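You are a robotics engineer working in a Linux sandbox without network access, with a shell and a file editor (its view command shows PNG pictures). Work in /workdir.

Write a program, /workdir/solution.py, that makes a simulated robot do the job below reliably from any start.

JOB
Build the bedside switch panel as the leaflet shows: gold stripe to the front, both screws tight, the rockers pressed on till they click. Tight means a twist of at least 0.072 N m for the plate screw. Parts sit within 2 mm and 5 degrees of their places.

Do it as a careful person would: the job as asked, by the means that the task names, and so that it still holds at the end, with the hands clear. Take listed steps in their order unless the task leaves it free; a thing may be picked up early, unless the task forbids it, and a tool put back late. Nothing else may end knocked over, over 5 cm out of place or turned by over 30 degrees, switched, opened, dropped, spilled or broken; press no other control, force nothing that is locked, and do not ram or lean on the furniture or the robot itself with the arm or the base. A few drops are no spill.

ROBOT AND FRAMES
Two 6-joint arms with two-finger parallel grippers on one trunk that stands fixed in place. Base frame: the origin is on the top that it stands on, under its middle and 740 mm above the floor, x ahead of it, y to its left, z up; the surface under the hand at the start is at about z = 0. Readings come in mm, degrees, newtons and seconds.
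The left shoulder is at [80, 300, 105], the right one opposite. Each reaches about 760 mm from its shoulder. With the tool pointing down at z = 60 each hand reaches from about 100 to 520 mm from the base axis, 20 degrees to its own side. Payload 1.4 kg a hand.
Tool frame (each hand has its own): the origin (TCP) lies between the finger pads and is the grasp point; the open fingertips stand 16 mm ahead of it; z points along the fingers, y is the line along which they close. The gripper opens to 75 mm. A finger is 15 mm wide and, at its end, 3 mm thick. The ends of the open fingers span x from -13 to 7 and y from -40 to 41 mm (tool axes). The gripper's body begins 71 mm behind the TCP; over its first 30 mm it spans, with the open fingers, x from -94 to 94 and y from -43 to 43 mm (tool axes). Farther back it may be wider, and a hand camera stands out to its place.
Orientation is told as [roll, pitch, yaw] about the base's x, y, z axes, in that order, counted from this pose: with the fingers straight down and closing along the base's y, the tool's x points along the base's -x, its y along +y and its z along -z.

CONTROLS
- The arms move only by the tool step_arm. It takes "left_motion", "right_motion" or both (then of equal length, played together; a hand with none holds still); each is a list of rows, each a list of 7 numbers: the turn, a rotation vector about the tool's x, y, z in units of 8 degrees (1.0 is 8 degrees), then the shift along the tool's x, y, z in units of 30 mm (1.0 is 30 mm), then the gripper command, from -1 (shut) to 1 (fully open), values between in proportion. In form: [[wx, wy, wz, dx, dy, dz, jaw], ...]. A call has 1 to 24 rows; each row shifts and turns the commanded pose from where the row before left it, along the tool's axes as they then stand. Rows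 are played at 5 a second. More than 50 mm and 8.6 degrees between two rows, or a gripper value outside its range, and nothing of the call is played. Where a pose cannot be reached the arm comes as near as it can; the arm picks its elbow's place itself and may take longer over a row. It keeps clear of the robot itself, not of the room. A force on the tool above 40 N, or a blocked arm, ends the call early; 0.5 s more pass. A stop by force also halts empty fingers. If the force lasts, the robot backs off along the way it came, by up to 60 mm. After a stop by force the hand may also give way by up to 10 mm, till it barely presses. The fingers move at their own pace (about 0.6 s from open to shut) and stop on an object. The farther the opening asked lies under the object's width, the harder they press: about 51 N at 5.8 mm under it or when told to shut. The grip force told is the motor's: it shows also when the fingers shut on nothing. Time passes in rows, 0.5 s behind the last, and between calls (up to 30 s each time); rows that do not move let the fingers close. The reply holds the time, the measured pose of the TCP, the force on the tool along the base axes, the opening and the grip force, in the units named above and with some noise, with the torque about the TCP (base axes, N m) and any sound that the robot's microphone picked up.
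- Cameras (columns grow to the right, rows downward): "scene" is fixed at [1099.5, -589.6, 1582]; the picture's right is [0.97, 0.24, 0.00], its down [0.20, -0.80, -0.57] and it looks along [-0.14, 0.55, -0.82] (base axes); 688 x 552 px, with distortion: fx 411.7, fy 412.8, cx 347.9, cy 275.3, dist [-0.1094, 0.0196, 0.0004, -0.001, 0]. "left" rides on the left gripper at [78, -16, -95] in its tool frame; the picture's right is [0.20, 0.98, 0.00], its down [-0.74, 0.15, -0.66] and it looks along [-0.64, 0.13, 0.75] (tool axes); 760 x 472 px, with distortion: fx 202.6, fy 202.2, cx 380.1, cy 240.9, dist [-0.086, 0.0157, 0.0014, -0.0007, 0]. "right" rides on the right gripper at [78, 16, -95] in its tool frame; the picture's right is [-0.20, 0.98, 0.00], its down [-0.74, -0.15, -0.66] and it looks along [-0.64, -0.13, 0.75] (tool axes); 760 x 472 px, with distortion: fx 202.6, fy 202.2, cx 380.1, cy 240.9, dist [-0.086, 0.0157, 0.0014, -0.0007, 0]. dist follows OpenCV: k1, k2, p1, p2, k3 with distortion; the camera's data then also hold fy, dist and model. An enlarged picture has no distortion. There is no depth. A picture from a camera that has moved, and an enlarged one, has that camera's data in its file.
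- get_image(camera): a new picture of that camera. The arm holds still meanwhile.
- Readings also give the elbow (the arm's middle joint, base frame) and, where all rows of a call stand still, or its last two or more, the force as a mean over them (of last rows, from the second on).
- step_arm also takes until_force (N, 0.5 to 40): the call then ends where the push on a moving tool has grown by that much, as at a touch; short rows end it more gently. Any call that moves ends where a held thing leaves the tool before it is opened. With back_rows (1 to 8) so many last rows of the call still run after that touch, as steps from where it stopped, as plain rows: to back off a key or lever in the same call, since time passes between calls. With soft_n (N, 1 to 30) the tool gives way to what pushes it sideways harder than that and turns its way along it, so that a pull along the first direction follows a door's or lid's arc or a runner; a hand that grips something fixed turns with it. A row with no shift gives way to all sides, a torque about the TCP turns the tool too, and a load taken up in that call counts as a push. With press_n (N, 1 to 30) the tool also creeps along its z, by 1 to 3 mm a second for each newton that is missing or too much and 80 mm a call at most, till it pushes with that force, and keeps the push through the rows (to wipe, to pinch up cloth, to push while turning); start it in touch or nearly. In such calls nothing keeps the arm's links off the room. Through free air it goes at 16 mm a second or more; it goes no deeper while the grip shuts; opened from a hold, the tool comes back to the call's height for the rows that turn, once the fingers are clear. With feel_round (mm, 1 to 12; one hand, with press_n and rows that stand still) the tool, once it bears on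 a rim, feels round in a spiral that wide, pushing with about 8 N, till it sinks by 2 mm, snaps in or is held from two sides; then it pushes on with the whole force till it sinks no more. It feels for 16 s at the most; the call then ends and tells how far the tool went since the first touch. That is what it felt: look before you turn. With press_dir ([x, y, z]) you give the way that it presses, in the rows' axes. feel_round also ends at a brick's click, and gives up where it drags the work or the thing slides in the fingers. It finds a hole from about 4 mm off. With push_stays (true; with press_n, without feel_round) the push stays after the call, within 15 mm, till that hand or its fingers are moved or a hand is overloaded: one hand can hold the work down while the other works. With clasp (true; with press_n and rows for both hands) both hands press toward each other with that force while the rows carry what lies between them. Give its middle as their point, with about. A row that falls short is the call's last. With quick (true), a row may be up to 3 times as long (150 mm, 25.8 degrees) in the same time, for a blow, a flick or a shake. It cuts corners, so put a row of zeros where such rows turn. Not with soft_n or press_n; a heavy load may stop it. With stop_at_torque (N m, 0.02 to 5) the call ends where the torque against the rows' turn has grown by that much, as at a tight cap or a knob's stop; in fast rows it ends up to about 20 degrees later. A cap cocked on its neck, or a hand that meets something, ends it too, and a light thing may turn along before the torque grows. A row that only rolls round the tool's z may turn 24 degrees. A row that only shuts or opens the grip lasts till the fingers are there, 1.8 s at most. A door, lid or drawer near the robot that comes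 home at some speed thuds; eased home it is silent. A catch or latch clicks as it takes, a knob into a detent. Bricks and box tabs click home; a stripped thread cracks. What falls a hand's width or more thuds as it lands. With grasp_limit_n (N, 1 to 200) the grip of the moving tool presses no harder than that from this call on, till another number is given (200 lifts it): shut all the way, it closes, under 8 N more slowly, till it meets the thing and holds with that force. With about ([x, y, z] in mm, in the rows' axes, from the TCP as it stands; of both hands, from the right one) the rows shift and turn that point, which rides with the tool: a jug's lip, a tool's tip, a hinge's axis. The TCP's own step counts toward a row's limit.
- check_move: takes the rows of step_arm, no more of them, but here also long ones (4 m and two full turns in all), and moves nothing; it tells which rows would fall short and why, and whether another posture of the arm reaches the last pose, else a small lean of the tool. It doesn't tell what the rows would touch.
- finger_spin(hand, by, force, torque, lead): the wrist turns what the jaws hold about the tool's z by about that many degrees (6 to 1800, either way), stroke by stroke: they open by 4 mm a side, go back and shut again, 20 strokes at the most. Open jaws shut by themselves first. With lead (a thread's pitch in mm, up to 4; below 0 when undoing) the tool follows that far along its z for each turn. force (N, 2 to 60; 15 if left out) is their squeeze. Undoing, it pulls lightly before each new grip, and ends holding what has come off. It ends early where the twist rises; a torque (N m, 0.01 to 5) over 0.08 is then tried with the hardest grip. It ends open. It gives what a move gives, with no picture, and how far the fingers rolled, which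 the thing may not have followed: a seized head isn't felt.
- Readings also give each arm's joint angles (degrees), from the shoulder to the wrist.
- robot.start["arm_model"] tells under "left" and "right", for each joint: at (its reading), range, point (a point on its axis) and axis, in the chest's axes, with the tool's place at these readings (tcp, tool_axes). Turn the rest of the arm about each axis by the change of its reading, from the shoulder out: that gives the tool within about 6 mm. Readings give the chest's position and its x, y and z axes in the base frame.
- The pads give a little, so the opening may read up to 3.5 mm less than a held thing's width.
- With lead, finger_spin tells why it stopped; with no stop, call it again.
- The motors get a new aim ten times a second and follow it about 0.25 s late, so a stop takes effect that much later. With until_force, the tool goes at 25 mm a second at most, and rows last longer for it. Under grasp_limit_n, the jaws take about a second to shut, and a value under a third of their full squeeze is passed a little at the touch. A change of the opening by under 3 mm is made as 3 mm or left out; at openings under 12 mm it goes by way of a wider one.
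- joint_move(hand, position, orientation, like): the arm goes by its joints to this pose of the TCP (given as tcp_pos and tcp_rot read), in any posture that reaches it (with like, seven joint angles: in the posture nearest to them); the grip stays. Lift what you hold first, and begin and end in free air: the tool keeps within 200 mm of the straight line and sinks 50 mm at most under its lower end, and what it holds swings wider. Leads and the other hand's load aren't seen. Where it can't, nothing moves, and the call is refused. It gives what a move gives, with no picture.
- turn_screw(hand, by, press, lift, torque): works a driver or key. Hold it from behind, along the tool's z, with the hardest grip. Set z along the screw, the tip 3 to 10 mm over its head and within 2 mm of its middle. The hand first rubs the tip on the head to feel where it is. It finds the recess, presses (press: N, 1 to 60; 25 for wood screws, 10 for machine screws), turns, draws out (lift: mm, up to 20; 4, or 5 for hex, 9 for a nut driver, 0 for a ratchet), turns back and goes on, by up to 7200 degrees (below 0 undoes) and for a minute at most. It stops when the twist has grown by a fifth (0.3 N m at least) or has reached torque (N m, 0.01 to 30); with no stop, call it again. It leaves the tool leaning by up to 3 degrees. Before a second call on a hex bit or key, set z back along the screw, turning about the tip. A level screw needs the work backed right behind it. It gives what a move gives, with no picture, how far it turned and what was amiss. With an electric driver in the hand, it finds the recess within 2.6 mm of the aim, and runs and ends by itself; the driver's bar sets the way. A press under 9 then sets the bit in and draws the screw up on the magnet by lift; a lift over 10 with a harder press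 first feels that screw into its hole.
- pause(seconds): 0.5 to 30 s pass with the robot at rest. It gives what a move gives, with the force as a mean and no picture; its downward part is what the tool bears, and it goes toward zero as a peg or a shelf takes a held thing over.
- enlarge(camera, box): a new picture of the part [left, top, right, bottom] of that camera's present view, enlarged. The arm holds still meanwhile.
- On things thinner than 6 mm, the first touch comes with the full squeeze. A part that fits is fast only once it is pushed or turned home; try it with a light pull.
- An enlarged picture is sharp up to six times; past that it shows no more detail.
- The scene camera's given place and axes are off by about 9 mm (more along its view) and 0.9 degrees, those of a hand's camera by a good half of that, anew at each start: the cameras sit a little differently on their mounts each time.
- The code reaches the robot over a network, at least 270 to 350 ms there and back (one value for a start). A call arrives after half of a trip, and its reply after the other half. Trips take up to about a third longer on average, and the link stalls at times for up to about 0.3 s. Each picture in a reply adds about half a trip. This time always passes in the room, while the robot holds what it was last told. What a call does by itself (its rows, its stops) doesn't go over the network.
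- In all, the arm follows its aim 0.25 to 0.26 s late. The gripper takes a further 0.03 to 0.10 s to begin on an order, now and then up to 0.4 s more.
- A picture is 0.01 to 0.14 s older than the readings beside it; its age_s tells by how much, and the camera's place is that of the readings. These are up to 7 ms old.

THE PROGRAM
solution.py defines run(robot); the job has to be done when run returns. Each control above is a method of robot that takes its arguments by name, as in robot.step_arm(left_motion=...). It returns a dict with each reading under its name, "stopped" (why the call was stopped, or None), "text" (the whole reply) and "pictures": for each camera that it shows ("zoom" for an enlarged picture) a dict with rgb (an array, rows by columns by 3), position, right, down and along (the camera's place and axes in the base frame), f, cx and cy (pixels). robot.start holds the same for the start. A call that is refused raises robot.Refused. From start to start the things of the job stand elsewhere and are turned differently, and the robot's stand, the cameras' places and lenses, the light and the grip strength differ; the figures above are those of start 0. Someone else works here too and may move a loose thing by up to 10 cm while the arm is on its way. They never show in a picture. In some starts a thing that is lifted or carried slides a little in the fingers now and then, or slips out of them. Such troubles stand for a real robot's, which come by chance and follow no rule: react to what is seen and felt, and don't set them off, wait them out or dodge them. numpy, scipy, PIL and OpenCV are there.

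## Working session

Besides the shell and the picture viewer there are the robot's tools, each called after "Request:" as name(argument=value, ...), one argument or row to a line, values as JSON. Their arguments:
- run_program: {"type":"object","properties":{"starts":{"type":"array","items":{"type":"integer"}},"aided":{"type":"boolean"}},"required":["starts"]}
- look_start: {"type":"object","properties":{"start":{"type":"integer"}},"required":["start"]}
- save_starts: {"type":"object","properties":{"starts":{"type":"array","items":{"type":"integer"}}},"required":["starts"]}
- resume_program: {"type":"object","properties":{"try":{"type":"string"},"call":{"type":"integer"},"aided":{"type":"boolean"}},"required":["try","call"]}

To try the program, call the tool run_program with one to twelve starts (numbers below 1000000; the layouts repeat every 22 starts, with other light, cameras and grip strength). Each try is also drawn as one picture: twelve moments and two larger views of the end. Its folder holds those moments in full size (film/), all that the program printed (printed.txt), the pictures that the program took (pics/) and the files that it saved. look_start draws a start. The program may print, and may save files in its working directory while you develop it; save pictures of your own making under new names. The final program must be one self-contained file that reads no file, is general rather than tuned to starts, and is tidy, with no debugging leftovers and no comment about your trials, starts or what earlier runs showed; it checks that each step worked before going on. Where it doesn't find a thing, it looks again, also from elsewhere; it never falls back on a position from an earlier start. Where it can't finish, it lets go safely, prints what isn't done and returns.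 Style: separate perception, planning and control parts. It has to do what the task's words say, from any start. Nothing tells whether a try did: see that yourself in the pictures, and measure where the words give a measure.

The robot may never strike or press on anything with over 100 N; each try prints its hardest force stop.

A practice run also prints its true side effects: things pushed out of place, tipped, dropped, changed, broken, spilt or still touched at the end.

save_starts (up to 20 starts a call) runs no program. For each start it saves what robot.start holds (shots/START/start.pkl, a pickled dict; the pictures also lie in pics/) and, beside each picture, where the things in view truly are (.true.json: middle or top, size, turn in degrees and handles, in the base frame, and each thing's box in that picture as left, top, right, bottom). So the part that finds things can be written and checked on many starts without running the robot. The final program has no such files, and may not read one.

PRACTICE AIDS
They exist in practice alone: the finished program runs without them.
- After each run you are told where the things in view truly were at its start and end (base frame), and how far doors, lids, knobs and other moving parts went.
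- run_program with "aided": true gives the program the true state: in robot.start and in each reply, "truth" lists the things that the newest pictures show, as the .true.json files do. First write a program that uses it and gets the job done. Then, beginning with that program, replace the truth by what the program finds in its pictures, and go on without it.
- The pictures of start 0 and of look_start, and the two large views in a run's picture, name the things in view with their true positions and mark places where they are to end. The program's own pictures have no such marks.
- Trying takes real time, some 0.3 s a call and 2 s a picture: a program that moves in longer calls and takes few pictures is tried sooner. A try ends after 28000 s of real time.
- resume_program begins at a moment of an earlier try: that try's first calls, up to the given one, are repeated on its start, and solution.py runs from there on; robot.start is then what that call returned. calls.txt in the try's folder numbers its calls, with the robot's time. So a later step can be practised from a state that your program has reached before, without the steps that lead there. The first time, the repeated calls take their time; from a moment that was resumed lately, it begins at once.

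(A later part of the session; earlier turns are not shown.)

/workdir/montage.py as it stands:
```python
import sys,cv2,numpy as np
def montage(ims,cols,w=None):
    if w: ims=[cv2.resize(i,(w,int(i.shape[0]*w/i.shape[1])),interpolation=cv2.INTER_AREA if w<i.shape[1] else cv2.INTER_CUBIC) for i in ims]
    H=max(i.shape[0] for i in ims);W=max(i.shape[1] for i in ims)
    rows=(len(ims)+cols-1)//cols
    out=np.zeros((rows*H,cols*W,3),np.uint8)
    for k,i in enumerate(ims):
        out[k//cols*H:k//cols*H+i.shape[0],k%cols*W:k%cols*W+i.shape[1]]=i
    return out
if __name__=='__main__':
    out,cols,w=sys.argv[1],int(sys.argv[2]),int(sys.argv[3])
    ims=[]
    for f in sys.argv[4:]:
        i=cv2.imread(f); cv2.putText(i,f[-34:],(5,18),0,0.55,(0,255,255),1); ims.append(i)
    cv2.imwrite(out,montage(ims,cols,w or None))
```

Request:
run_program(
  starts=[1],
  aided=true,
)

```text
start 1: the program ran to its end; ended at 6 s after 10 calls; force stops 0; side effects: none; picture: runs/003_start1/film.png
truly, at the start (base frame, mm): wall box middle [504.0, 17.0, 24.0], turned 52.0 degrees; grid frame middle [515.0, -316.0, 17.0], turned 90.0 degrees; switch module middle [563.0, 211.0, 19.0], turned 90.0 degrees; switch module middle [563.0, 263.0, 19.0], turned 90.0 degrees; cover plate middle [403.0, -316.0, 18.0], turned 90.0 degrees; switch module middle [563.0, 315.0, 19.0], turned 90.0 degrees; switch module middle [581.0, 418.0, 19.0], turned -30.0 degrees; switch module middle [469.0, 481.0, 15.0], turned -89.0 degrees; terminal block middle [580.0, -316.0, 14.0], turned 90.0 degrees; telephone jack module middle [400.0, 207.0, 17.0], turned 90.0 degrees; socket module middle [400.0, 270.0, 17.0], turned 90.0 degrees; switch rocker middle [487.0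, 211.0, 10.0], turned 90.0 degrees; switch rocker middle [487.0, 419.0, 10.0], turned 90.0 degrees; switch rocker middle [487.0, 263.0, 10.0], turned 90.0 degrees; switch rocker middle [471.0, 308.0, 10.0], turned 59.0 degrees; switch rocker middle [487.0, 367.0, 10.0], turned 90.0 degrees
truly, at the end (base frame, mm): wall box middle [504.0, 17.0, 24.0], turned 52.0 degrees; grid frame middle [515.0, -316.0, 17.0], turned 90.0 degrees; switch module middle [563.0, 211.0, 19.0], turned 90.0 degrees; switch module middle [563.0, 263.0, 19.0], turned 90.0 degrees; cover plate middle [403.0, -316.0, 18.0], turned 90.0 degrees; switch module middle [563.0, 315.0, 19.0], turned 90.0 degrees; switch module middle [581.0, 418.0, 19.0], turned -30.0 degrees; switch module middle [469.0, 481.0, 15.0], turned -89.0 degrees; terminal block middle [580.0, -316.0, 14.0], turned 90.0 degrees; telephone jack module middle [400.0, 207.0, 17.0], turned 90.0 degrees; socket module middle [400.0, 270.0, 17.0], turned 90.0 degrees; switch rocker middle [487.0, 211.0, 10.0], turned 90.0 degrees; switch rocker middle [487.0, 419.0, 10.0], turned 90.0 degrees; switch rocker middle [487.0, 263.0, 10.0], turned 90.0 degrees; switch rocker middle [471.0, 308.0, 10.0], turned 59.0 degrees; switch rocker middle [487.0, 367.0, 10.0], turned 90.0 degrees
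 as the arm can: row 2 (row 2: joint 4 at its end (1 is at the shoulder); short by 38.0 mm and 0.0 degrees)
left joints allow a turn about the tool's z of: [120.0, -120.0]
right joints allow a turn about the tool's z of: [130.0, -110.0]
chest position: [0.0, -0.1, 104.9]
chest axes: [[1.0, 0.0, 0.0], [0.0, 1.0, 0.0], [0.0, 0.0, 1.0]]
3.40 times; it has an f, cx and cy of its own {'position': array([1382.8, -972.9,  971. ]), 'right': array([0.7394, 0.6732, 0.    ]), 'down': array([ 0.3612, -0.3968, -0.8438]), 'along': array([-0.5681,  0.624 , -0.5366]), 'f': 2226.8, 'cx': 679.6, 'cy': 429.3, 'age_s': 0.035, 'rgb': (548, 688, 3)}
6.03 times; it has an f, cx and cy of its own {'position': array([1382.8, -972.9,  971. ]), 'right': array([0.7394, 0.6732, 0.    ]), 'down': array([ 0.3612, -0.3968, -0.8438]), 'along': array([-0.5681,  0.624 , -0.5366]), 'f': 3951.8, 'cx': 907.8, 'cy': 760.0, 'age_s': 0.035, 'rgb': (548, 688, 3)}
5.70 times; it has an f, cx and cy of its own {'position': array([1382.8, -972.9,  971. ]), 'right': array([0.7394, 0.6732, 0.    ]), 'down': array([ 0.3612, -0.3968, -0.8438]), 'along': array([-0.5681,  0.624 , -0.5366]), 'f': 3735.0, 'cx': 847.0, 'cy': 332.9, 'age_s': 0.045, 'rgb': (548, 688, 3)}
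5.28 times; it has an f, cx and cy of its own {'position': array([1382.8, -972.9,  971. ]), 'right': array([0.7394, 0.6732, 0.    ]), 'down': array([ 0.3612, -0.3968, -0.8438]), 'along': array([-0.5681,  0.624 , -0.5366]), 'f': 3463.3, 'cx': 359.3, 'cy': 117.1, 'age_s': 0.026, 'rgb': (548, 688, 3)}
4.88 times; it has an f, cx and cy of its own {'position': array([1382.8, -972.9,  971. ]), 'right': array([0.7394, 0.6732, 0.    ]), 'down': array([ 0.3612, -0.3968, -0.8438]), 'along': array([-0.5681,  0.624 , -0.5366]), 'f': 3203.1, 'cx': 38.4, 'cy': 373.4, 'age_s': 0.049, 'rgb': (548, 688, 3)}
3.75 times; it has an f, cx and cy of its own {'position': array([1382.8, -972.9,  971. ]), 'right': array([0.7394, 0.6732, 0.    ]), 'down': array([ 0.3612, -0.3968, -0.8438]), 'along': array([-0.5681,  0.624 , -0.5366]), 'f': 2461.8, 'cx': 774.0, 'cy': -104.5, 'age_s': 0.05, 'rgb': (548, 688, 3)}
6.05 times; it has an f, cx and cy of its own {'position': array([1382.8, -972.9,  971. ]), 'right': array([0.7394, 0.6732, 0.    ]), 'down': array([ 0.3612, -0.3968, -0.8438]), 'along': array([-0.5681,  0.624 , -0.5366]), 'f': 3966.5, 'cx': 26.4, 'cy': 700.3, 'age_s': 0.03, 'rgb': (548, 688, 3)}
dict_keys(['stopped', 'text', 'taken', 'truth', 'pictures']) taken
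```

```bash
cd /workdir; ls -R runs/003_start1 | head -60; cat runs/003_start1/calls.txt; head -30 runs/003_start1/printed.txt; python3 montage.py tmp/m1.png 2 0 $(ls runs/003_start1/pics/*zoom*.png | head -4);  python3 montage.py tmp/m2.png 2 0 $(ls runs/003_start1/pics/*zoom*.png | tail -3) 
```

```text
runs/003_start1:
calls.txt
film
film.png
pics
printed.txt
solution.py

runs/003_start1/film:
00_0s.png
01_0s.png
02_0s.png
03_5s.png
04_5s.png
05_5s.png
06_5s.png
07_5s.png
08_5s.png
09_6s.png
10_6s.png
11_6s.png

runs/003_start1/pics:
000_left.json
000_left.png
000_right.json
000_right.png
000_scene.json
000_scene.png
002_zoom.json
002_zoom.png
003_zoom.json
003_zoom.png
004_zoom.json
004_zoom.png
005_zoom.json
005_zoom.png
006_zoom.json
006_zoom.png
007_zoom.json
007_zoom.png
008_zoom.json
008_zoom.png
009_left.json
009_left.png
011_right.json
011_right.png
1 1.1 s step_arm
2 1.5 s enlarge
3 2.0 s enlarge
4 2.5 s enlarge
5 3.1 s enlarge
6 3.5 s enlarge
7 4.0 s enlarge
8 4.5 s enlarge
9 5.1 s get_image
10 5.6 s get_image
time_s: 1.1
left_tcp_pos: [400.1, 293.2, 152.2]
left_tcp_rot: [-0.9, -1.1, 0.4]
left_wrist_force: [-3.1, 0.1, -2.3]
left_torque: [0.0, -0.04, -0.01]
left_width: 75.0
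left_grasp_force: 0.1
left_joint angles: [0.6, 25.1, 0.0, 67.4, 86.4, 89.1, 0.9]
left_elbow: [192.0, 299.0, 344.0]
left hand out of reach, approached as far as the arm can: row 2 (row 2: joint 4 at its end (1 is at the shoulder); short by 9.0 mm and 0.0 degrees)
right_tcp_pos: [398.2, -334.0, 148.9]
right_tcp_rot: [0.7, -0.3, -1.5]
right_wrist_force: [-2.7, 1.5, -2.7]
right_torque: [0.01, -0.06, -0.07]
right_width: 75.0
right_grasp_force: 0.1
right_joint angles: [-5.6, 25.9, 0.0, 67.2, 86.7, 89.3, -4.0]
right_elbow: [195.0, -312.9, 343.0]
right hand out of reach, approached as far as the arm can: row 2 (row 2: joint 4 at its end (1 is at the shoulder); short by 38.0 mm and 0.0 degrees)
left joints allow a turn about the tool's z of: [120.0, -120.0]
right joints allow a turn about the tool's z of: [130.0, -110.0]
chest position: [0.0, -0.1, 104.9]
chest axes: [[1.0, 0.0, 0.0], [0.0, 1.0, 0.0], [0.0, 0.0, 1.0]]
3.40 times; it has an f, cx and cy of its own {'position': array([1382.8, -972.9,  971. ]), 'right': array([0.7394, 0.6732, 0.    ]), 'down': array([ 0.3612, -0.3968, -0.8438]), 'along': array([-0.5681,  0.624 , -0.5366]), 'f': 2226.8, 'cx': 679.6, 'cy': 429.3, 'age_s': 0.035, 'rgb': (548, 688, 3)}
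6.03 times; it has an f, cx and cy of its own {'position': array([1382.8, -972.9,  971. ]), 'right': array([0.7394, 0.6732, 0.    ]), 'down': array([ 0.3612, -0.3968, -0.8438]), 'along': array([-0.5681,  0.624 , -0.5366]), 'f': 3951.8, 'cx': 907.8, 'cy': 760.0, 'age_s': 0.035, 'rgb': (548, 688, 3)}
5.70 times; it has an f, cx and cy of its own {'position': array([1382.8, -972.9,  971. ]), 'right': array([0.7394, 0.6732, 0.    ]), 'down': array([ 0.3612, -0.3968, -0.8438]), 'along': array([-0.5681,  0.624 , -0.5366]), 'f': 3735.0, 'cx': 847.0, 'cy': 332.9, 'age_s': 0.045, 'rgb': (548, 688, 3)}
5.28 times; it has an f, cx and cy of its own {'position': array([1382.8, -972.9,  971. ]), 'right': array([0.7394, 0.6732, 0.    ]), 'down': array([ 0.3612, -0.3968, -0.8438]), 'along': array([-0.5681,  0.624 , -0.5366]), 'f': 3463.3, 'cx': 359.3, 'cy': 117.1, 'age_s': 0.026, 'rgb': (548, 688, 3)}
4.88 times; it has an f, cx and cy of its own {'position': array([1382.8, -972.9,  971. ]), 'right': array([0.7394, 0.6732, 0.    ]), 'down': array([ 0.3612, -0.3968, -0.8438]), 'along': array([-0.5681,  0.624 , -0.5366]), 'f': 3203.1, 'cx': 38.4, 'cy': 373.4, 'age_s': 0.049, 'rgb': (548, 688, 3)}
3.75 times; it has an f, cx and cy of its own {'position': array([1382.8, -972.9,  971. ]), 'right': array([0.7394, 0.6732, 0.    ]), 'down': array([ 0.3612, -0.3968, -0.8438]), 'along': array([-0.5681,  0.624 , -0.5366]), 'f': 2461.8, 'cx': 774.0, 'cy': -104.5, 'age_s': 0.05, 'rgb': (548, 688, 3)}
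6.05 times; it has an f, cx and cy of its own {'position': array([1382.8, -972.9,  971. ]), 'right': array([0.7394, 0.6732, 0.    ]), 'down': array([ 0.3612, -0.3968, -0.8438]), 'along': array([-0.5681,  0.624 , -0.5366]), 'f': 3966.5, 'cx': 26.4, 'cy': 700.3, 'age_s': 0.03, 'rgb': (548, 688, 3)}
```

View /workdir/tmp/m1.png

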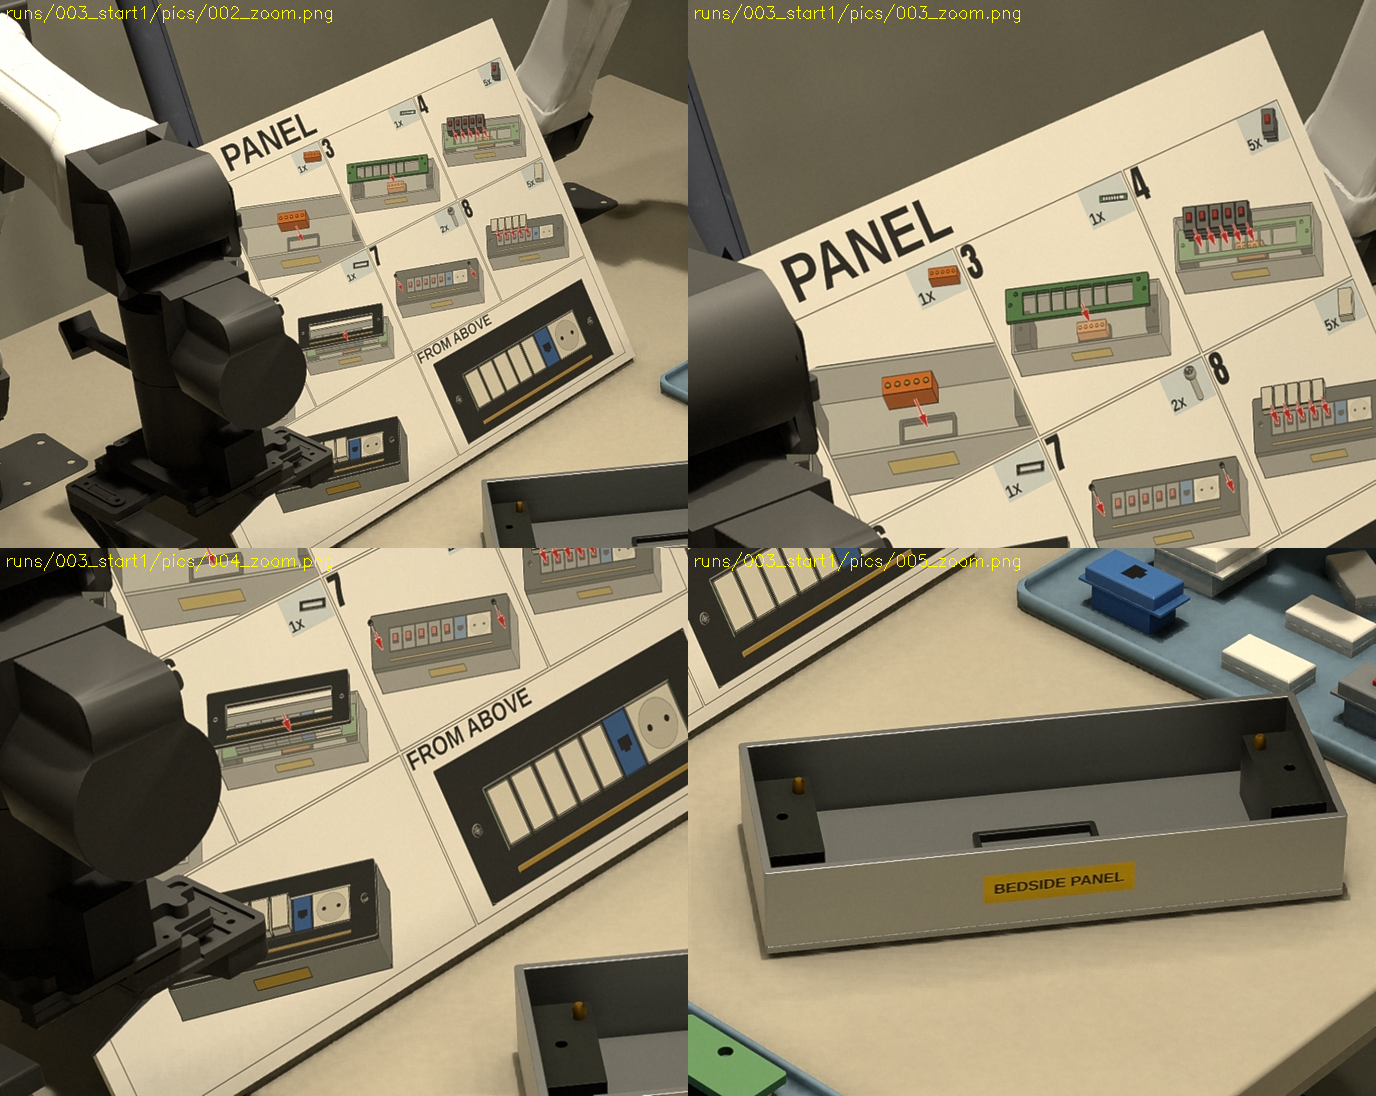

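View /workdir/tmp/m2.png

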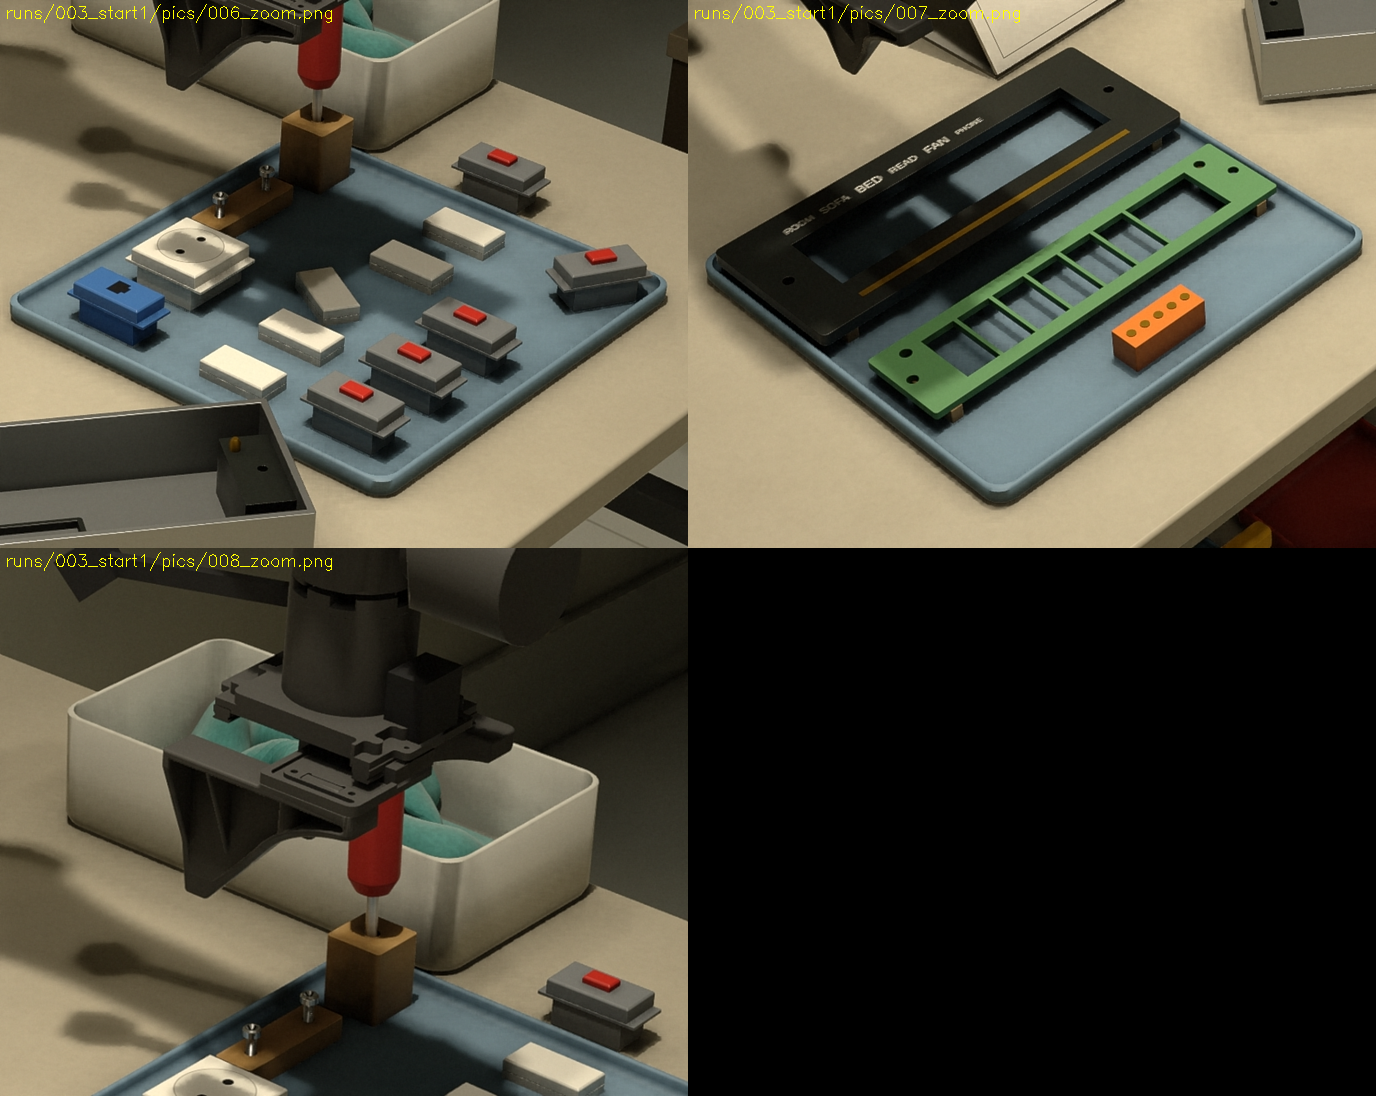

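View /workdir/runs/003_start1/film.png

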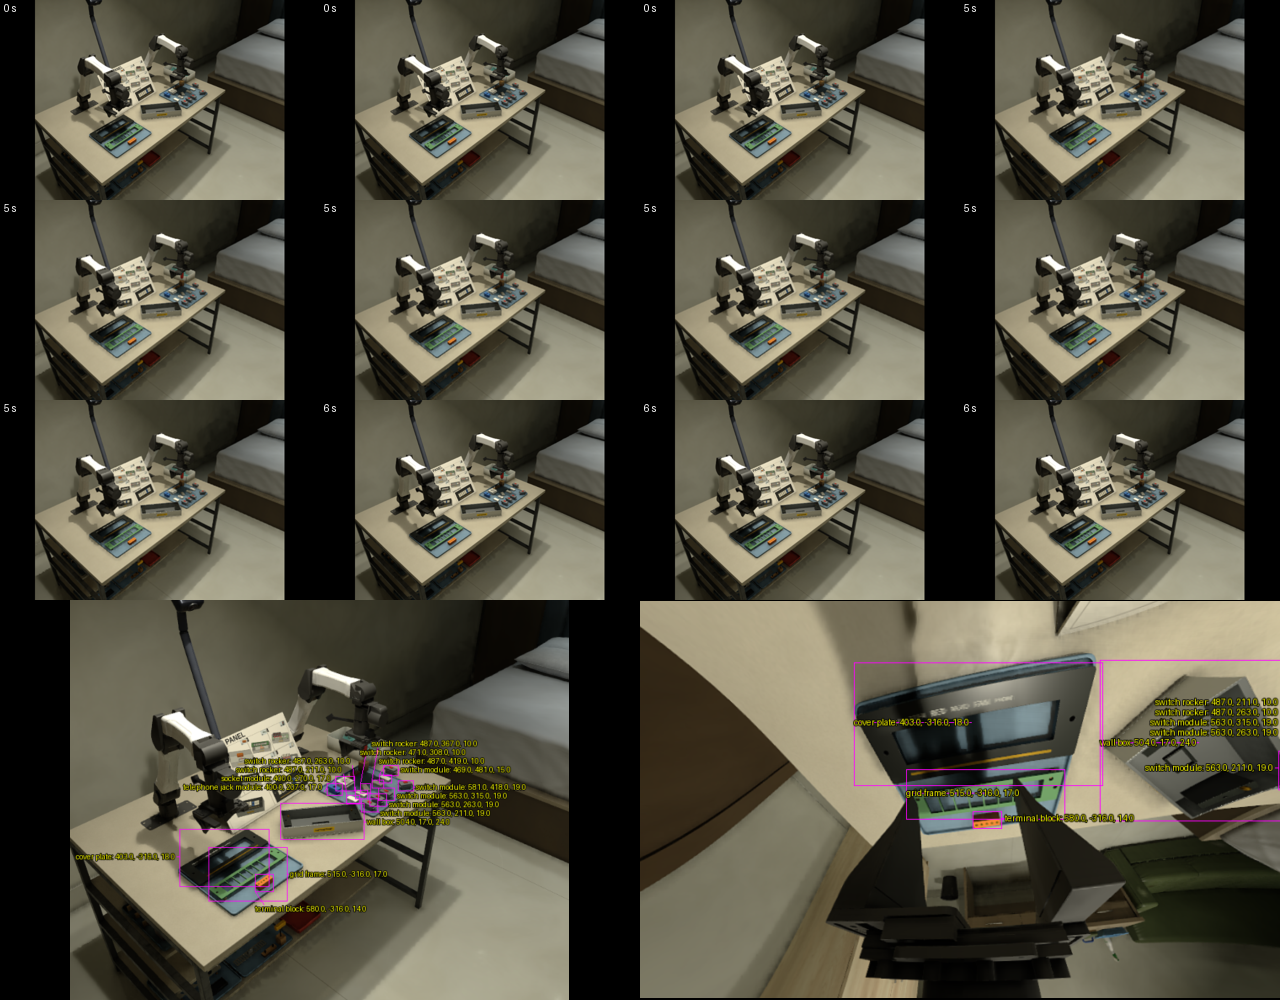

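```bash
cd /workdir; cat > solution.py <<'E'
import numpy as np, cv2
def proj(p,X):
    R=np.array([p['right'],p['down'],p['along']]); c=(np.asarray(X,float)-p['position'])@R.T
    uv,_=cv2.projectPoints(c,np.zeros(3),np.zeros(3),np.array([[p['f'],0,p['cx']],[0,p['fy'],p['cy']],[0,0,1]]),np.array(p['dist'],float))
    return uv.reshape(-1,2)
def run(robot):
    s=robot.start
    print(s.keys())
    r=robot.joint_move(hand='right',position=[250,-560,130],orientation=[0,0,-50])
    print(r['text'])
    uv=proj(s['pictures']['scene'],[[330,-200,0],[330,200,0],[170,-200,250],[170,200,250]])
    box=[*uv.min(0),*uv.max(0)]
    r=robot.enlarge(camera='scene',box=[int(b) for b in box])
    print([t['name'] for t in r['truth']] if isinstance(r['truth'],list) else r['truth'])
E
```

```text
(no output)
```

Request:
run_program(
  starts=[1,19,14,3,7,6],
  aided=true,
)

```text
start 1: the program ran to its end; ended at 2 s after 2 calls; force stops 0; side effects: none; picture: runs/004_start1/film.png
truly, at the start (base frame, mm): wall box middle [504.0, 17.0, 24.0], turned 52.0 degrees; grid frame middle [515.0, -316.0, 17.0], turned 90.0 degrees; switch module middle [563.0, 211.0, 19.0], turned 90.0 degrees; switch module middle [563.0, 263.0, 19.0], turned 90.0 degrees; cover plate middle [403.0, -316.0, 18.0], turned 90.0 degrees; switch module middle [563.0, 315.0, 19.0], turned 90.0 degrees; switch module middle [581.0, 418.0, 19.0], turned -30.0 degrees; switch module middle [469.0, 481.0, 15.0], turned -89.0 degrees; terminal block middle [580.0, -316.0, 14.0], turned 90.0 degrees; telephone jack module middle [400.0, 207.0, 17.0], turned 90.0 degrees; socket module middle [400.0, 270.0, 17.0], turned 90.0 degrees; switch rocker middle [487.0, 211.0, 10.0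], turned 90.0 degrees; switch rocker middle [487.0, 419.0, 10.0], turned 90.0 degrees; switch rocker middle [487.0, 263.0, 10.0], turned 90.0 degrees; switch rocker middle [471.0, 308.0, 10.0], turned 59.0 degrees; switch rocker middle [487.0, 367.0, 10.0], turned 90.0 degrees
truly, at the end (base frame, mm): wall box middle [504.0, 17.0, 24.0], turned 52.0 degrees; grid frame middle [515.0, -316.0, 17.0], turned 90.0 degrees; switch module middle [563.0, 211.0, 19.0], turned 90.0 degrees; switch module middle [563.0, 263.0, 19.0], turned 90.0 degrees; cover plate middle [403.0, -316.0, 18.0], turned 90.0 degrees; switch module middle [563.0, 315.0, 19.0], turned 90.0 degrees; switch module middle [581.0, 418.0, 19.0], turned -30.0 degrees; switch module middle [469.0, 481.0, 15.0], turned -89.0 degrees; terminal block middle [580.0, -316.0, 14.0], turned 90.0 degrees; telephone jack module middle [400.0, 207.0, 17.0], turned 90.0 degrees; socket module middle [400.0, 270.0, 17.0], turned 90.0 degrees; switch rocker middle [487.0, 211.0, 10.0], turned 90.0 degrees; switch rocker middle [487.0, 419.0, 10.0], turned 90.0 degrees; switch rocker middle [487.0, 263.0, 10.0], turned 90.0 degrees; switch rocker middle [471.0, 308.0, 10.0], turned 59.0 degrees; switch rocker middle [487.0, 367.0, 10.0], turned 90.0 degrees
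dict_keys(['stopped', 'text', 'time_s', 'left_tcp_pos', 'left_tcp_rot', 'left_wrist_force', 'left_torque', 'left_width', 'left_grasp_force', 'left_joint angles', 'left_elbow', 'right_tcp_pos', 'right_tcp_rot', 'right_wrist_force', 'right_torque', 'right_width', 'right_grasp_force', 'right_joint angles', 'right_elbow', 'chest position', 'chest axes', 'truth', 'pictures', 'arm_model'])
time_s: 1.6
left_tcp_pos: [398.5, 292.5, 114.0]
left_tcp_rot: [-0.9, 0.5, 0.3]
left_wrist_force: [-0.3, -0.2, -0.6]
left_torque: [0.01, 0.02, 0.01]
left_width: 75.0
left_grasp_force: 0.0
left_joint angles: [0.7, 25.2, 0.0, 76.4, 78.9, 89.1, 1.0]
left_elbow: [192.0, 297.9, 344.0]
right_tcp_pos: [252.7, -565.8, 125.3]
right_tcp_rot: [-0.3, -0.1, -51.3]
right_wrist_force: [2.2, -3.9, 1.3]
right_torque: [0.01, 0.02, -0.07]
right_width: 75.0
right_grasp_force: 0.0
right_joint angles: [-53.6, 22.2, 0.0, 77.8, 79.8, 90.3, -2.3]
right_elbow: [130.9, -397.2, 349.1]
chest position: [0.0, -0.1, 104.9]
chest axes: [[1.0, -0.0002, 0.0], [0.0002, 1.0, 0.0], [0.0, 0.0, 1.0]]
['wall box', 'grid frame', 'switch module', 'switch module', 'cover plate', 'switch module', 'switch module', 'switch module', 'terminal block', 'telephone jack module', 'socket module', 'switch rocker', 'switch rocker', 'switch rocker', 'switch rocker', 'switch rocker']

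start 19: the program ran to its end; ended at 2 s after 2 calls; force stops 0; side effects: none; picture: runs/004_start19/film.png
truly, at the start (base frame, mm): wall box middle [499.0, -36.0, 24.0], turned 155.0 degrees; grid frame middle [509.0, -301.0, 17.0], turned 92.0 degrees; switch module middle [563.0, 211.0, 19.0], turned 90.0 degrees; switch module middle [554.0, 415.0, 19.0], turned -104.0 degrees; cover plate middle [397.0, -305.0, 18.0], turned 92.0 degrees; switch module middle [563.0, 315.0, 19.0], turned 90.0 degrees; switch module middle [563.0, 367.0, 19.0], turned 90.0 degrees; switch module middle [556.0, 490.0, 15.0], turned -128.0 degrees; terminal block middle [574.0, -299.0, 14.0], turned 92.0 degrees; telephone jack module middle [400.0, 207.0, 17.0], turned 90.0 degrees; socket module middle [400.0, 270.0, 17.0], turned 90.0 degrees; switch rocker middle [487.0, 211.0, 10.0], turned 90.0 degrees; switch rocker middle [487.0, 419.0, 10.0], turned 90.0 degrees; switch rocker middle [474.0, 262.0, 10.0], turned 35.0 degrees; switch rocker middle [487.0, 315.0, 10.0], turned 90.0 degrees; switch rocker middle [487.0, 367.0, 10.0], turned 90.0 degrees
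truly, at the end (base frame, mm): wall box middle [499.0, -36.0, 24.0], turned 155.0 degrees; grid frame middle [509.0, -301.0, 17.0], turned 92.0 degrees; switch module middle [563.0, 211.0, 19.0], turned 90.0 degrees; switch module middle [554.0, 415.0, 19.0], turned -104.0 degrees; cover plate middle [397.0, -305.0, 18.0], turned 92.0 degrees; switch module middle [563.0, 315.0, 19.0], turned 90.0 degrees; switch module middle [563.0, 367.0, 19.0], turned 90.0 degrees; switch module middle [556.0, 490.0, 15.0], turned -128.0 degrees; terminal block middle [574.0, -299.0, 14.0], turned 92.0 degrees; telephone jack module middle [400.0, 207.0, 17.0], turned 90.0 degrees; socket module middle [400.0, 270.0, 17.0], turned 90.0 degrees; switch rocker middle [487.0, 211.0, 10.0], turned 90.0 degrees; switch rocker middle [487.0, 419.0, 10.0], turned 90.0 degrees; switch rocker middle [474.0, 262.0, 10.0], turned 35.0 degrees; switch rocker middle [487.0, 315.0, 10.0], turned 90.0 degrees; switch rocker middle [487.0, 367.0, 10.0], turned 90.0 degrees
dict_keys(['stopped', 'text', 'time_s', 'left_tcp_pos', 'left_tcp_rot', 'left_wrist_force', 'left_torque', 'left_width', 'left_grasp_force', 'left_joint angles', 'left_elbow', 'right_tcp_pos', 'right_tcp_rot', 'right_wrist_force', 'right_torque', 'right_width', 'right_grasp_force', 'right_joint angles', 'right_elbow', 'chest position', 'chest axes', 'truth', 'pictures', 'arm_model'])
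time_s: 1.5
left_tcp_pos: [260.3, 477.9, 112.5]
left_tcp_rot: [-0.8, -0.6, 1.2]
left_wrist_force: [-0.4, 0.8, -0.9]
left_torque: [-0.02, 0.03, -0.03]
left_width: 75.1
left_grasp_force: 0.0
left_joint angles: [-36.8, 6.7, 0.0, 100.2, 73.1, 89.0, -35.6]
left_elbow: [101.0, 329.9, 367.0]
right_tcp_pos: [249.3, -561.9, 130.2]
right_tcp_rot: [-0.3, -1.2, -51.3]
right_wrist_force: [-1.6, 3.0, -1.7]
right_torque: [-0.05, -0.03, -0.05]
right_width: 75.1
right_grasp_force: 0.0
right_joint angles: [-53.7, 20.0, 0.0, 79.5, 79.2, 90.2, -2.4]
right_elbow: [125.0, -389.0, 353.0]
chest position: [-0.2, -0.1, 104.8]
chest axes: [[1.0, -0.0002, 0.0], [0.0002, 1.0, 0.0], [0.0, 0.0, 1.0]]
['wall box', 'grid frame', 'switch module', 'switch module', 'cover plate', 'switch module', 'switch module', 'switch module', 'terminal block', 'telephone jack module', 'socket module', 'switch rocker', 'switch rocker', 'switch rocker', 'switch rocker', 'switch rocker']

start 14: the program ran to its end; ended at 2 s after 2 calls; force stops 0; side effects: none; picture: runs/004_start14/film.png
truly, at the start (base frame, mm): wall box middle [475.0, -9.0, 24.0], turned 162.0 degrees; grid frame middle [512.0, -326.0, 17.0], turned 83.0 degrees; switch module middle [563.0, 211.0, 19.0], turned 90.0 degrees; switch module middle [563.0, 263.0, 19.0], turned 90.0 degrees; cover plate middle [400.0, -313.0, 18.0], turned 83.0 degrees; switch module middle [536.0, 488.0, 15.0], turned 143.0 degrees; switch module middle [563.0, 367.0, 19.0], turned 90.0 degrees; switch module middle [563.0, 419.0, 19.0], turned 90.0 degrees; terminal block middle [576.0, -333.0, 14.0], turned 83.0 degrees; telephone jack module middle [400.0, 207.0, 17.0], turned 90.0 degrees; socket module middle [400.0, 270.0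, 17.0], turned 90.0 degrees; switch rocker middle [487.0, 211.0, 10.0], turned 90.0 degrees; switch rocker middle [487.0, 419.0, 10.0], turned 90.0 degrees; switch rocker middle [487.0, 263.0, 10.0], turned 90.0 degrees; switch rocker middle [487.0, 315.0, 10.0], turned 90.0 degrees; switch rocker middle [487.0, 367.0, 10.0], turned 90.0 degrees
truly, at the end (base frame, mm): wall box middle [475.0, -9.0, 24.0], turned 162.0 degrees; grid frame middle [512.0, -326.0, 17.0], turned 83.0 degrees; switch module middle [563.0, 211.0, 19.0], turned 90.0 degrees; switch module middle [563.0, 263.0, 19.0], turned 90.0 degrees; cover plate middle [400.0, -313.0, 18.0], turned 83.0 degrees; switch module middle [536.0, 488.0, 15.0], turned 143.0 degrees; switch module middle [563.0, 367.0, 19.0], turned 90.0 degrees; switch module middle [563.0, 419.0, 19.0], turned 90.0 degrees; terminal block middle [576.0, -333.0, 14.0], turned 83.0 degrees; telephone jack module middle [400.0, 207.0, 17.0], turned 90.0 degrees; socket module middle [400.0, 270.0, 17.0], turned 90.0 degrees; switch rocker middle [487.0, 211.0, 10.0], turned 90.0 degrees; switch rocker middle [487.0, 419.0, 10.0], turned 90.0 degrees; switch rocker middle [487.0, 263.0, 10.0], turned 90.0 degrees; switch rocker middle [487.0, 315.0, 10.0], turned 90.0 degrees; switch rocker middle [487.0, 367.0, 10.0], turned 90.0 degrees
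dict_keys(['stopped', 'text', 'time_s', 'left_tcp_pos', 'left_tcp_rot', 'left_wrist_force', 'left_torque', 'left_width', 'left_grasp_force', 'left_joint angles', 'left_elbow', 'right_tcp_pos', 'right_tcp_rot', 'right_wrist_force', 'right_torque', 'right_width', 'right_grasp_force', 'right_joint angles', 'right_elbow', 'chest position', 'chest axes', 'truth', 'pictures', 'arm_model'])
time_s: 1.6
left_tcp_pos: [397.6, 292.6, 107.2]
left_tcp_rot: [-0.9, 0.5, 0.2]
left_wrist_force: [0.1, -0.4, 0.1]
left_torque: [0.0, -0.02, -0.01]
left_width: 75.0
left_grasp_force: 0.0
left_joint angles: [0.7, 24.9, 0.0, 78.3, 77.3, 89.1, 0.9]
left_elbow: [191.0, 298.1, 344.0]
right_tcp_pos: [250.9, -563.5, 126.4]
right_tcp_rot: [-0.1, 0.5, -51.0]
right_wrist_force: [1.9, -2.4, 0.9]
right_torque: [0.01, 0.0, -0.01]
right_width: 75.0
right_grasp_force: 0.1
right_joint angles: [-53.6, 22.2, 0.0, 77.8, 80.5, 90.2, -2.6]
right_elbow: [131.1, -396.1, 350.0]
chest position: [0.0, -0.3, 104.9]
chest axes: [[1.0, -0.0002, 0.0], [0.0002, 1.0, 0.0], [0.0, 0.0, 1.0]]
['wall box', 'grid frame', 'switch module', 'switch module', 'cover plate', 'switch module', 'switch module', 'switch module', 'terminal block', 'telephone jack module', 'socket module', 'switch rocker', 'switch rocker', 'switch rocker', 'switch rocker', 'switch rocker']

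start 3: the program ran to its end; ended at 2 s after 2 calls; force stops 0; side effects: none; picture: runs/004_start3/film.png
truly, at the start (base frame, mm): wall box middle [487.0, -8.0, 24.0], turned 146.0 degrees; grid frame middle [504.0, -301.0, 17.0], turned 92.0 degrees; switch module middle [563.0, 211.0, 19.0], turned 90.0 degrees; switch module middle [585.0, 489.0, 15.0], turned -64.0 degrees; cover plate middle [392.0, -304.0, 18.0], turned 92.0 degrees; switch module middle [563.0, 315.0, 19.0], turned 90.0 degrees; switch module middle [563.0, 367.0, 19.0], turned 90.0 degrees; switch module middle [563.0, 419.0, 19.0], turned 90.0 degrees; terminal block middle [569.0, -299.0, 14.0], turned 92.0 degrees; telephone jack module middle [400.0, 207.0, 17.0], turned 90.0 degrees; socket module middle [400.0, 270.0, 17.0], turned 90.0 degrees; switch rocker middle [467.0, 221.0, 10.0], turned 72.0 degrees; switch rocker middle [487.0, 419.0, 10.0], turned 90.0 degrees; switch rocker middle [487.0, 263.0, 10.0], turned 90.0 degrees; switch rocker middle [473.0, 306.0, 10.0], turned -84.0 degrees; switch rocker middle [487.0, 367.0, 10.0], turned 90.0 degrees
truly, at the end (base frame, mm): wall box middle [487.0, -8.0, 24.0], turned 146.0 degrees; grid frame middle [504.0, -301.0, 17.0], turned 92.0 degrees; switch module middle [563.0, 211.0, 19.0], turned 90.0 degrees; switch module middle [585.0, 489.0, 15.0], turned -64.0 degrees; cover plate middle [392.0, -304.0, 18.0], turned 92.0 degrees; switch module middle [563.0, 315.0, 19.0], turned 90.0 degrees; switch module middle [563.0, 367.0, 19.0], turned 90.0 degrees; switch module middle [563.0, 419.0, 19.0], turned 90.0 degrees; terminal block middle [569.0, -299.0, 14.0], turned 92.0 degrees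; telephone jack module middle [400.0, 207.0, 17.0], turned 90.0 degrees; socket module middle [400.0, 270.0, 17.0], turned 90.0 degrees; switch rocker middle [467.0, 221.0, 10.0], turned 72.0 degrees; switch rocker middle [487.0, 419.0, 10.0], turned 90.0 degrees; switch rocker middle [487.0, 263.0, 10.0], turned 90.0 degrees; switch rocker middle [473.0, 306.0, 10.0], turned -84.0 degrees; switch rocker middle [487.0, 367.0, 10.0], turned 90.0 degrees
dict_keys(['stopped', 'text', 'time_s', 'left_tcp_pos', 'left_tcp_rot', 'left_wrist_force', 'left_torque', 'left_width', 'left_grasp_force', 'left_joint angles', 'left_elbow', 'right_tcp_pos', 'right_tcp_rot', 'right_wrist_force', 'right_torque', 'right_width', 'right_grasp_force', 'right_joint angles', 'right_elbow', 'chest position', 'chest axes', 'truth', 'pictures', 'arm_model'])
time_s: 1.6
left_tcp_pos: [398.4, 293.0, 105.1]
left_tcp_rot: [-0.8, 0.5, 0.4]
left_wrist_force: [-0.1, 0.5, 0.6]
left_torque: [0.04, -0.01, -0.02]
left_width: 75.0
left_grasp_force: 0.0
left_joint angles: [0.7, 25.2, 0.0, 78.4, 77.0, 89.2, 1.0]
left_elbow: [191.9, 298.0, 344.3]
right_tcp_pos: [252.1, -564.8, 125.5]
right_tcp_rot: [-0.2, 0.3, -51.2]
right_wrist_force: [2.5, -3.4, 1.3]
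right_torque: [-0.03, -0.03, -0.03]
right_width: 75.0
right_grasp_force: 0.2
right_joint angles: [-53.6, 22.5, 0.0, 77.5, 80.3, 90.2, -2.4]
right_elbow: [132.0, -397.0, 349.0]
chest position: [0.0, 0.0, 105.0]
chest axes: [[1.0, -0.0002, 0.0], [0.0002, 1.0, 0.0], [0.0, 0.0, 1.0]]
['wall box', 'grid frame', 'switch module', 'switch module', 'cover plate', 'switch module', 'switch module', 'switch module', 'terminal block', 'telephone jack module', 'socket module', 'switch rocker', 'switch rocker', 'switch rocker', 'switch rocker', 'switch rocker']

start 7: the program ran to its end; ended at 2 s after 2 calls; force stops 0; side effects: none; picture: runs/004_start7/film.png
truly, at the start (base frame, mm): wall box middle [500.0, -11.0, 24.0], turned 16.0 degrees; grid frame middle [510.0, -354.0, 17.0], turned 87.0 degrees; switch module middle [563.0, 161.0, 19.0], turned 90.0 degrees; switch module middle [563.0, 213.0, 19.0], turned 90.0 degrees; cover plate middle [398.0, -347.0, 18.0], turned 87.0 degrees; switch module middle [563.0, 265.0, 19.0], turned 90.0 degrees; switch module middle [569.0, 379.0, 19.0], turned 86.0 degrees; switch module middle [539.0, 434.0, 15.0], turned 67.0 degrees; terminal block middle [574.0, -358.0, 14.0], turned 87.0 degrees; telephone jack module middle [400.0, 157.0, 17.0], turned 90.0 degrees; socket module middle [400.0, 220.0, 17.0], turned 90.0 degrees; switch rocker middle [487.0, 161.0, 10.0], turned 90.0 degrees; switch rocker middle [487.0, 369.0, 10.0], turned 90.0 degrees; switch rocker middle [487.0, 213.0, 10.0], turned 90.0 degrees; switch rocker middle [487.0, 265.0, 10.0], turned 90.0 degrees; switch rocker middle [477.0, 316.0, 10.0], turned 48.0 degrees
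truly, at the end (base frame, mm): wall box middle [500.0, -11.0, 24.0], turned 16.0 degrees; grid frame middle [510.0, -354.0, 17.0], turned 87.0 degrees; switch module middle [563.0, 161.0, 19.0], turned 90.0 degrees; switch module middle [563.0, 213.0, 19.0], turned 90.0 degrees; cover plate middle [398.0, -347.0, 18.0], turned 87.0 degrees; switch module middle [563.0, 265.0, 19.0], turned 90.0 degrees; switch module middle [569.0, 379.0, 19.0], turned 86.0 degrees; switch module middle [539.0, 434.0, 15.0], turned 67.0 degrees; terminal block middle [574.0, -358.0, 14.0], turned 87.0 degrees; telephone jack module middle [400.0, 157.0, 17.0], turned 90.0 degrees; socket module middle [400.0, 220.0, 17.0], turned 90.0 degrees; switch rocker middle [487.0, 161.0, 10.0], turned 90.0 degrees; switch rocker middle [487.0, 369.0, 10.0], turned 90.0 degrees; switch rocker middle [487.0, 213.0, 10.0], turned 90.0 degrees; switch rocker middle [487.0, 265.0, 10.0], turned 90.0 degrees; switch rocker middle [477.0, 316.0, 10.0], turned 48.0 degrees
dict_keys(['stopped', 'text', 'time_s', 'left_tcp_pos', 'left_tcp_rot', 'left_wrist_force', 'left_torque', 'left_width', 'left_grasp_force', 'left_joint angles', 'left_elbow', 'right_tcp_pos', 'right_tcp_rot', 'right_wrist_force', 'right_torque', 'right_width', 'right_grasp_force', 'right_joint angles', 'right_elbow', 'chest position', 'chest axes', 'truth', 'pictures', 'arm_model'])
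time_s: 1.5
left_tcp_pos: [397.7, 293.6, 112.6]
left_tcp_rot: [-0.7, 0.6, 0.4]
left_wrist_force: [-1.0, -0.2, 0.2]
left_torque: [-0.01, -0.01, -0.01]
left_width: 75.0
left_grasp_force: 0.0
left_joint angles: [0.6, 25.1, 0.0, 76.8, 78.7, 89.3, 1.0]
left_elbow: [191.9, 299.0, 344.0]
right_tcp_pos: [252.7, -565.7, 126.2]
right_tcp_rot: [0.0, -0.1, -51.2]
right_wrist_force: [1.7, -1.8, 0.7]
right_torque: [0.0, 0.02, -0.01]
right_width: 75.0
right_grasp_force: 0.1
right_joint angles: [-53.7, 22.3, 0.0, 77.6, 80.0, 90.0, -2.4]
right_elbow: [131.0, -397.2, 348.9]
chest position: [-0.1, -0.0, 104.9]
chest axes: [[1.0, -0.0002, 0.0], [0.0002, 1.0, 0.0], [0.0, 0.0, 1.0]]
['wall box', 'grid frame', 'switch module', 'switch module', 'cover plate', 'switch module', 'switch module', 'switch module', 'terminal block', 'telephone jack module', 'socket module', 'switch rocker', 'switch rocker', 'switch rocker', 'switch rocker', 'switch rocker']

start 6: the program ran to its end; ended at 2 s after 2 calls; force stops 0; side effects: none; picture: runs/004_start6/film.png
truly, at the start (base frame, mm): wall box middle [477.0, -7.0, 24.0], turned -161.0 degrees; grid frame middle [508.0, -304.0, 17.0], turned 89.0 degrees; switch module middle [563.0, 211.0, 19.0], turned 90.0 degrees; switch module middle [563.0, 263.0, 19.0], turned 90.0 degrees; cover plate middle [396.0, -303.0, 18.0], turned 89.0 degrees; switch module middle [563.0, 315.0, 19.0], turned 90.0 degrees; switch module middle [563.0, 367.0, 19.0], turned 90.0 degrees; switch module middle [532.0, 478.0, 15.0], turned 100.0 degrees; terminal block middle [573.0, -305.0, 14.0], turned 89.0 degrees; telephone jack module middle [400.0, 207.0, 17.0], turned 90.0 degrees; socket module middle [400.0, 270.0, 17.0],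 turned 90.0 degrees; switch rocker middle [487.0, 211.0, 10.0], turned 90.0 degrees; switch rocker middle [487.0, 419.0, 10.0], turned 90.0 degrees; switch rocker middle [487.0, 263.0, 10.0], turned 90.0 degrees; switch rocker middle [487.0, 315.0, 10.0], turned 90.0 degrees; switch rocker middle [487.0, 367.0, 10.0], turned 90.0 degrees
truly, at the end (base frame, mm): wall box middle [477.0, -7.0, 24.0], turned -161.0 degrees; grid frame middle [508.0, -304.0, 17.0], turned 89.0 degrees; switch module middle [563.0, 211.0, 19.0], turned 90.0 degrees; switch module middle [563.0, 263.0, 19.0], turned 90.0 degrees; cover plate middle [396.0, -303.0, 18.0], turned 89.0 degrees; switch module middle [563.0, 315.0, 19.0], turned 90.0 degrees; switch module middle [563.0, 367.0, 19.0], turned 90.0 degrees; switch module middle [532.0, 478.0, 15.0], turned 100.0 degrees; terminal block middle [573.0, -305.0, 14.0], turned 89.0 degrees; telephone jack module middle [400.0, 207.0, 17.0], turned 90.0 degrees; socket module middle [400.0, 270.0, 17.0], turned 90.0 degrees; switch rocker middle [487.0, 211.0, 10.0], turned 90.0 degrees; switch rocker middle [487.0, 419.0, 10.0], turned 90.0 degrees; switch rocker middle [487.0, 263.0, 10.0], turned 90.0 degrees; switch rocker middle [487.0, 315.0, 10.0], turned 90.0 degrees; switch rocker middle [487.0, 367.0, 10.0], turned 90.0 degrees
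dict_keys(['stopped', 'text', 'time_s', 'left_tcp_pos', 'left_tcp_rot', 'left_wrist_force', 'left_torque', 'left_width', 'left_grasp_force', 'left_joint angles', 'left_elbow', 'right_tcp_pos', 'right_tcp_rot', 'right_wrist_force', 'right_torque', 'right_width', 'right_grasp_force', 'right_joint angles', 'right_elbow', 'chest position', 'chest axes', 'truth', 'pictures', 'arm_model'])
time_s: 1.6
left_tcp_pos: [398.4, 292.3, 113.7]
left_tcp_rot: [-0.9, 0.4, 0.4]
left_wrist_force: [0.2, -1.1, -0.3]
left_torque: [0.0, 0.02, 0.01]
left_width: 75.0
left_grasp_force: 0.0
left_joint angles: [0.6, 25.1, 0.0, 76.5, 78.8, 89.0, 1.1]
left_elbow: [192.0, 298.1, 344.1]
right_tcp_pos: [252.0, -565.0, 125.6]
right_tcp_rot: [-0.1, 0.2, -50.9]
right_wrist_force: [1.1, -2.9, 1.6]
right_torque: [0.01, 0.0, -0.02]
right_width: 75.0
right_grasp_force: 0.0
right_joint angles: [-53.7, 22.3, 0.0, 77.8, 80.1, 90.1, -2.7]
right_elbow: [130.9, -396.9, 349.1]
chest position: [-0.3, 0.3, 105.1]
chest axes: [[1.0, -0.0002, 0.0], [0.0002, 1.0, 0.0], [0.0, 0.0, 1.0]]
['wall box', 'grid frame', 'switch module', 'switch module', 'cover plate', 'switch module', 'switch module', 'switch module', 'terminal block', 'telephone jack module', 'socket module', 'switch rocker', 'switch rocker', 'switch rocker', 'switch rocker', 'switch rocker']
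```

```bash
cd /workdir; python3 montage.py tmp/m1.png 3 0 runs/004_start*/pics/*zoom*.png
```

```text
(no output)
```

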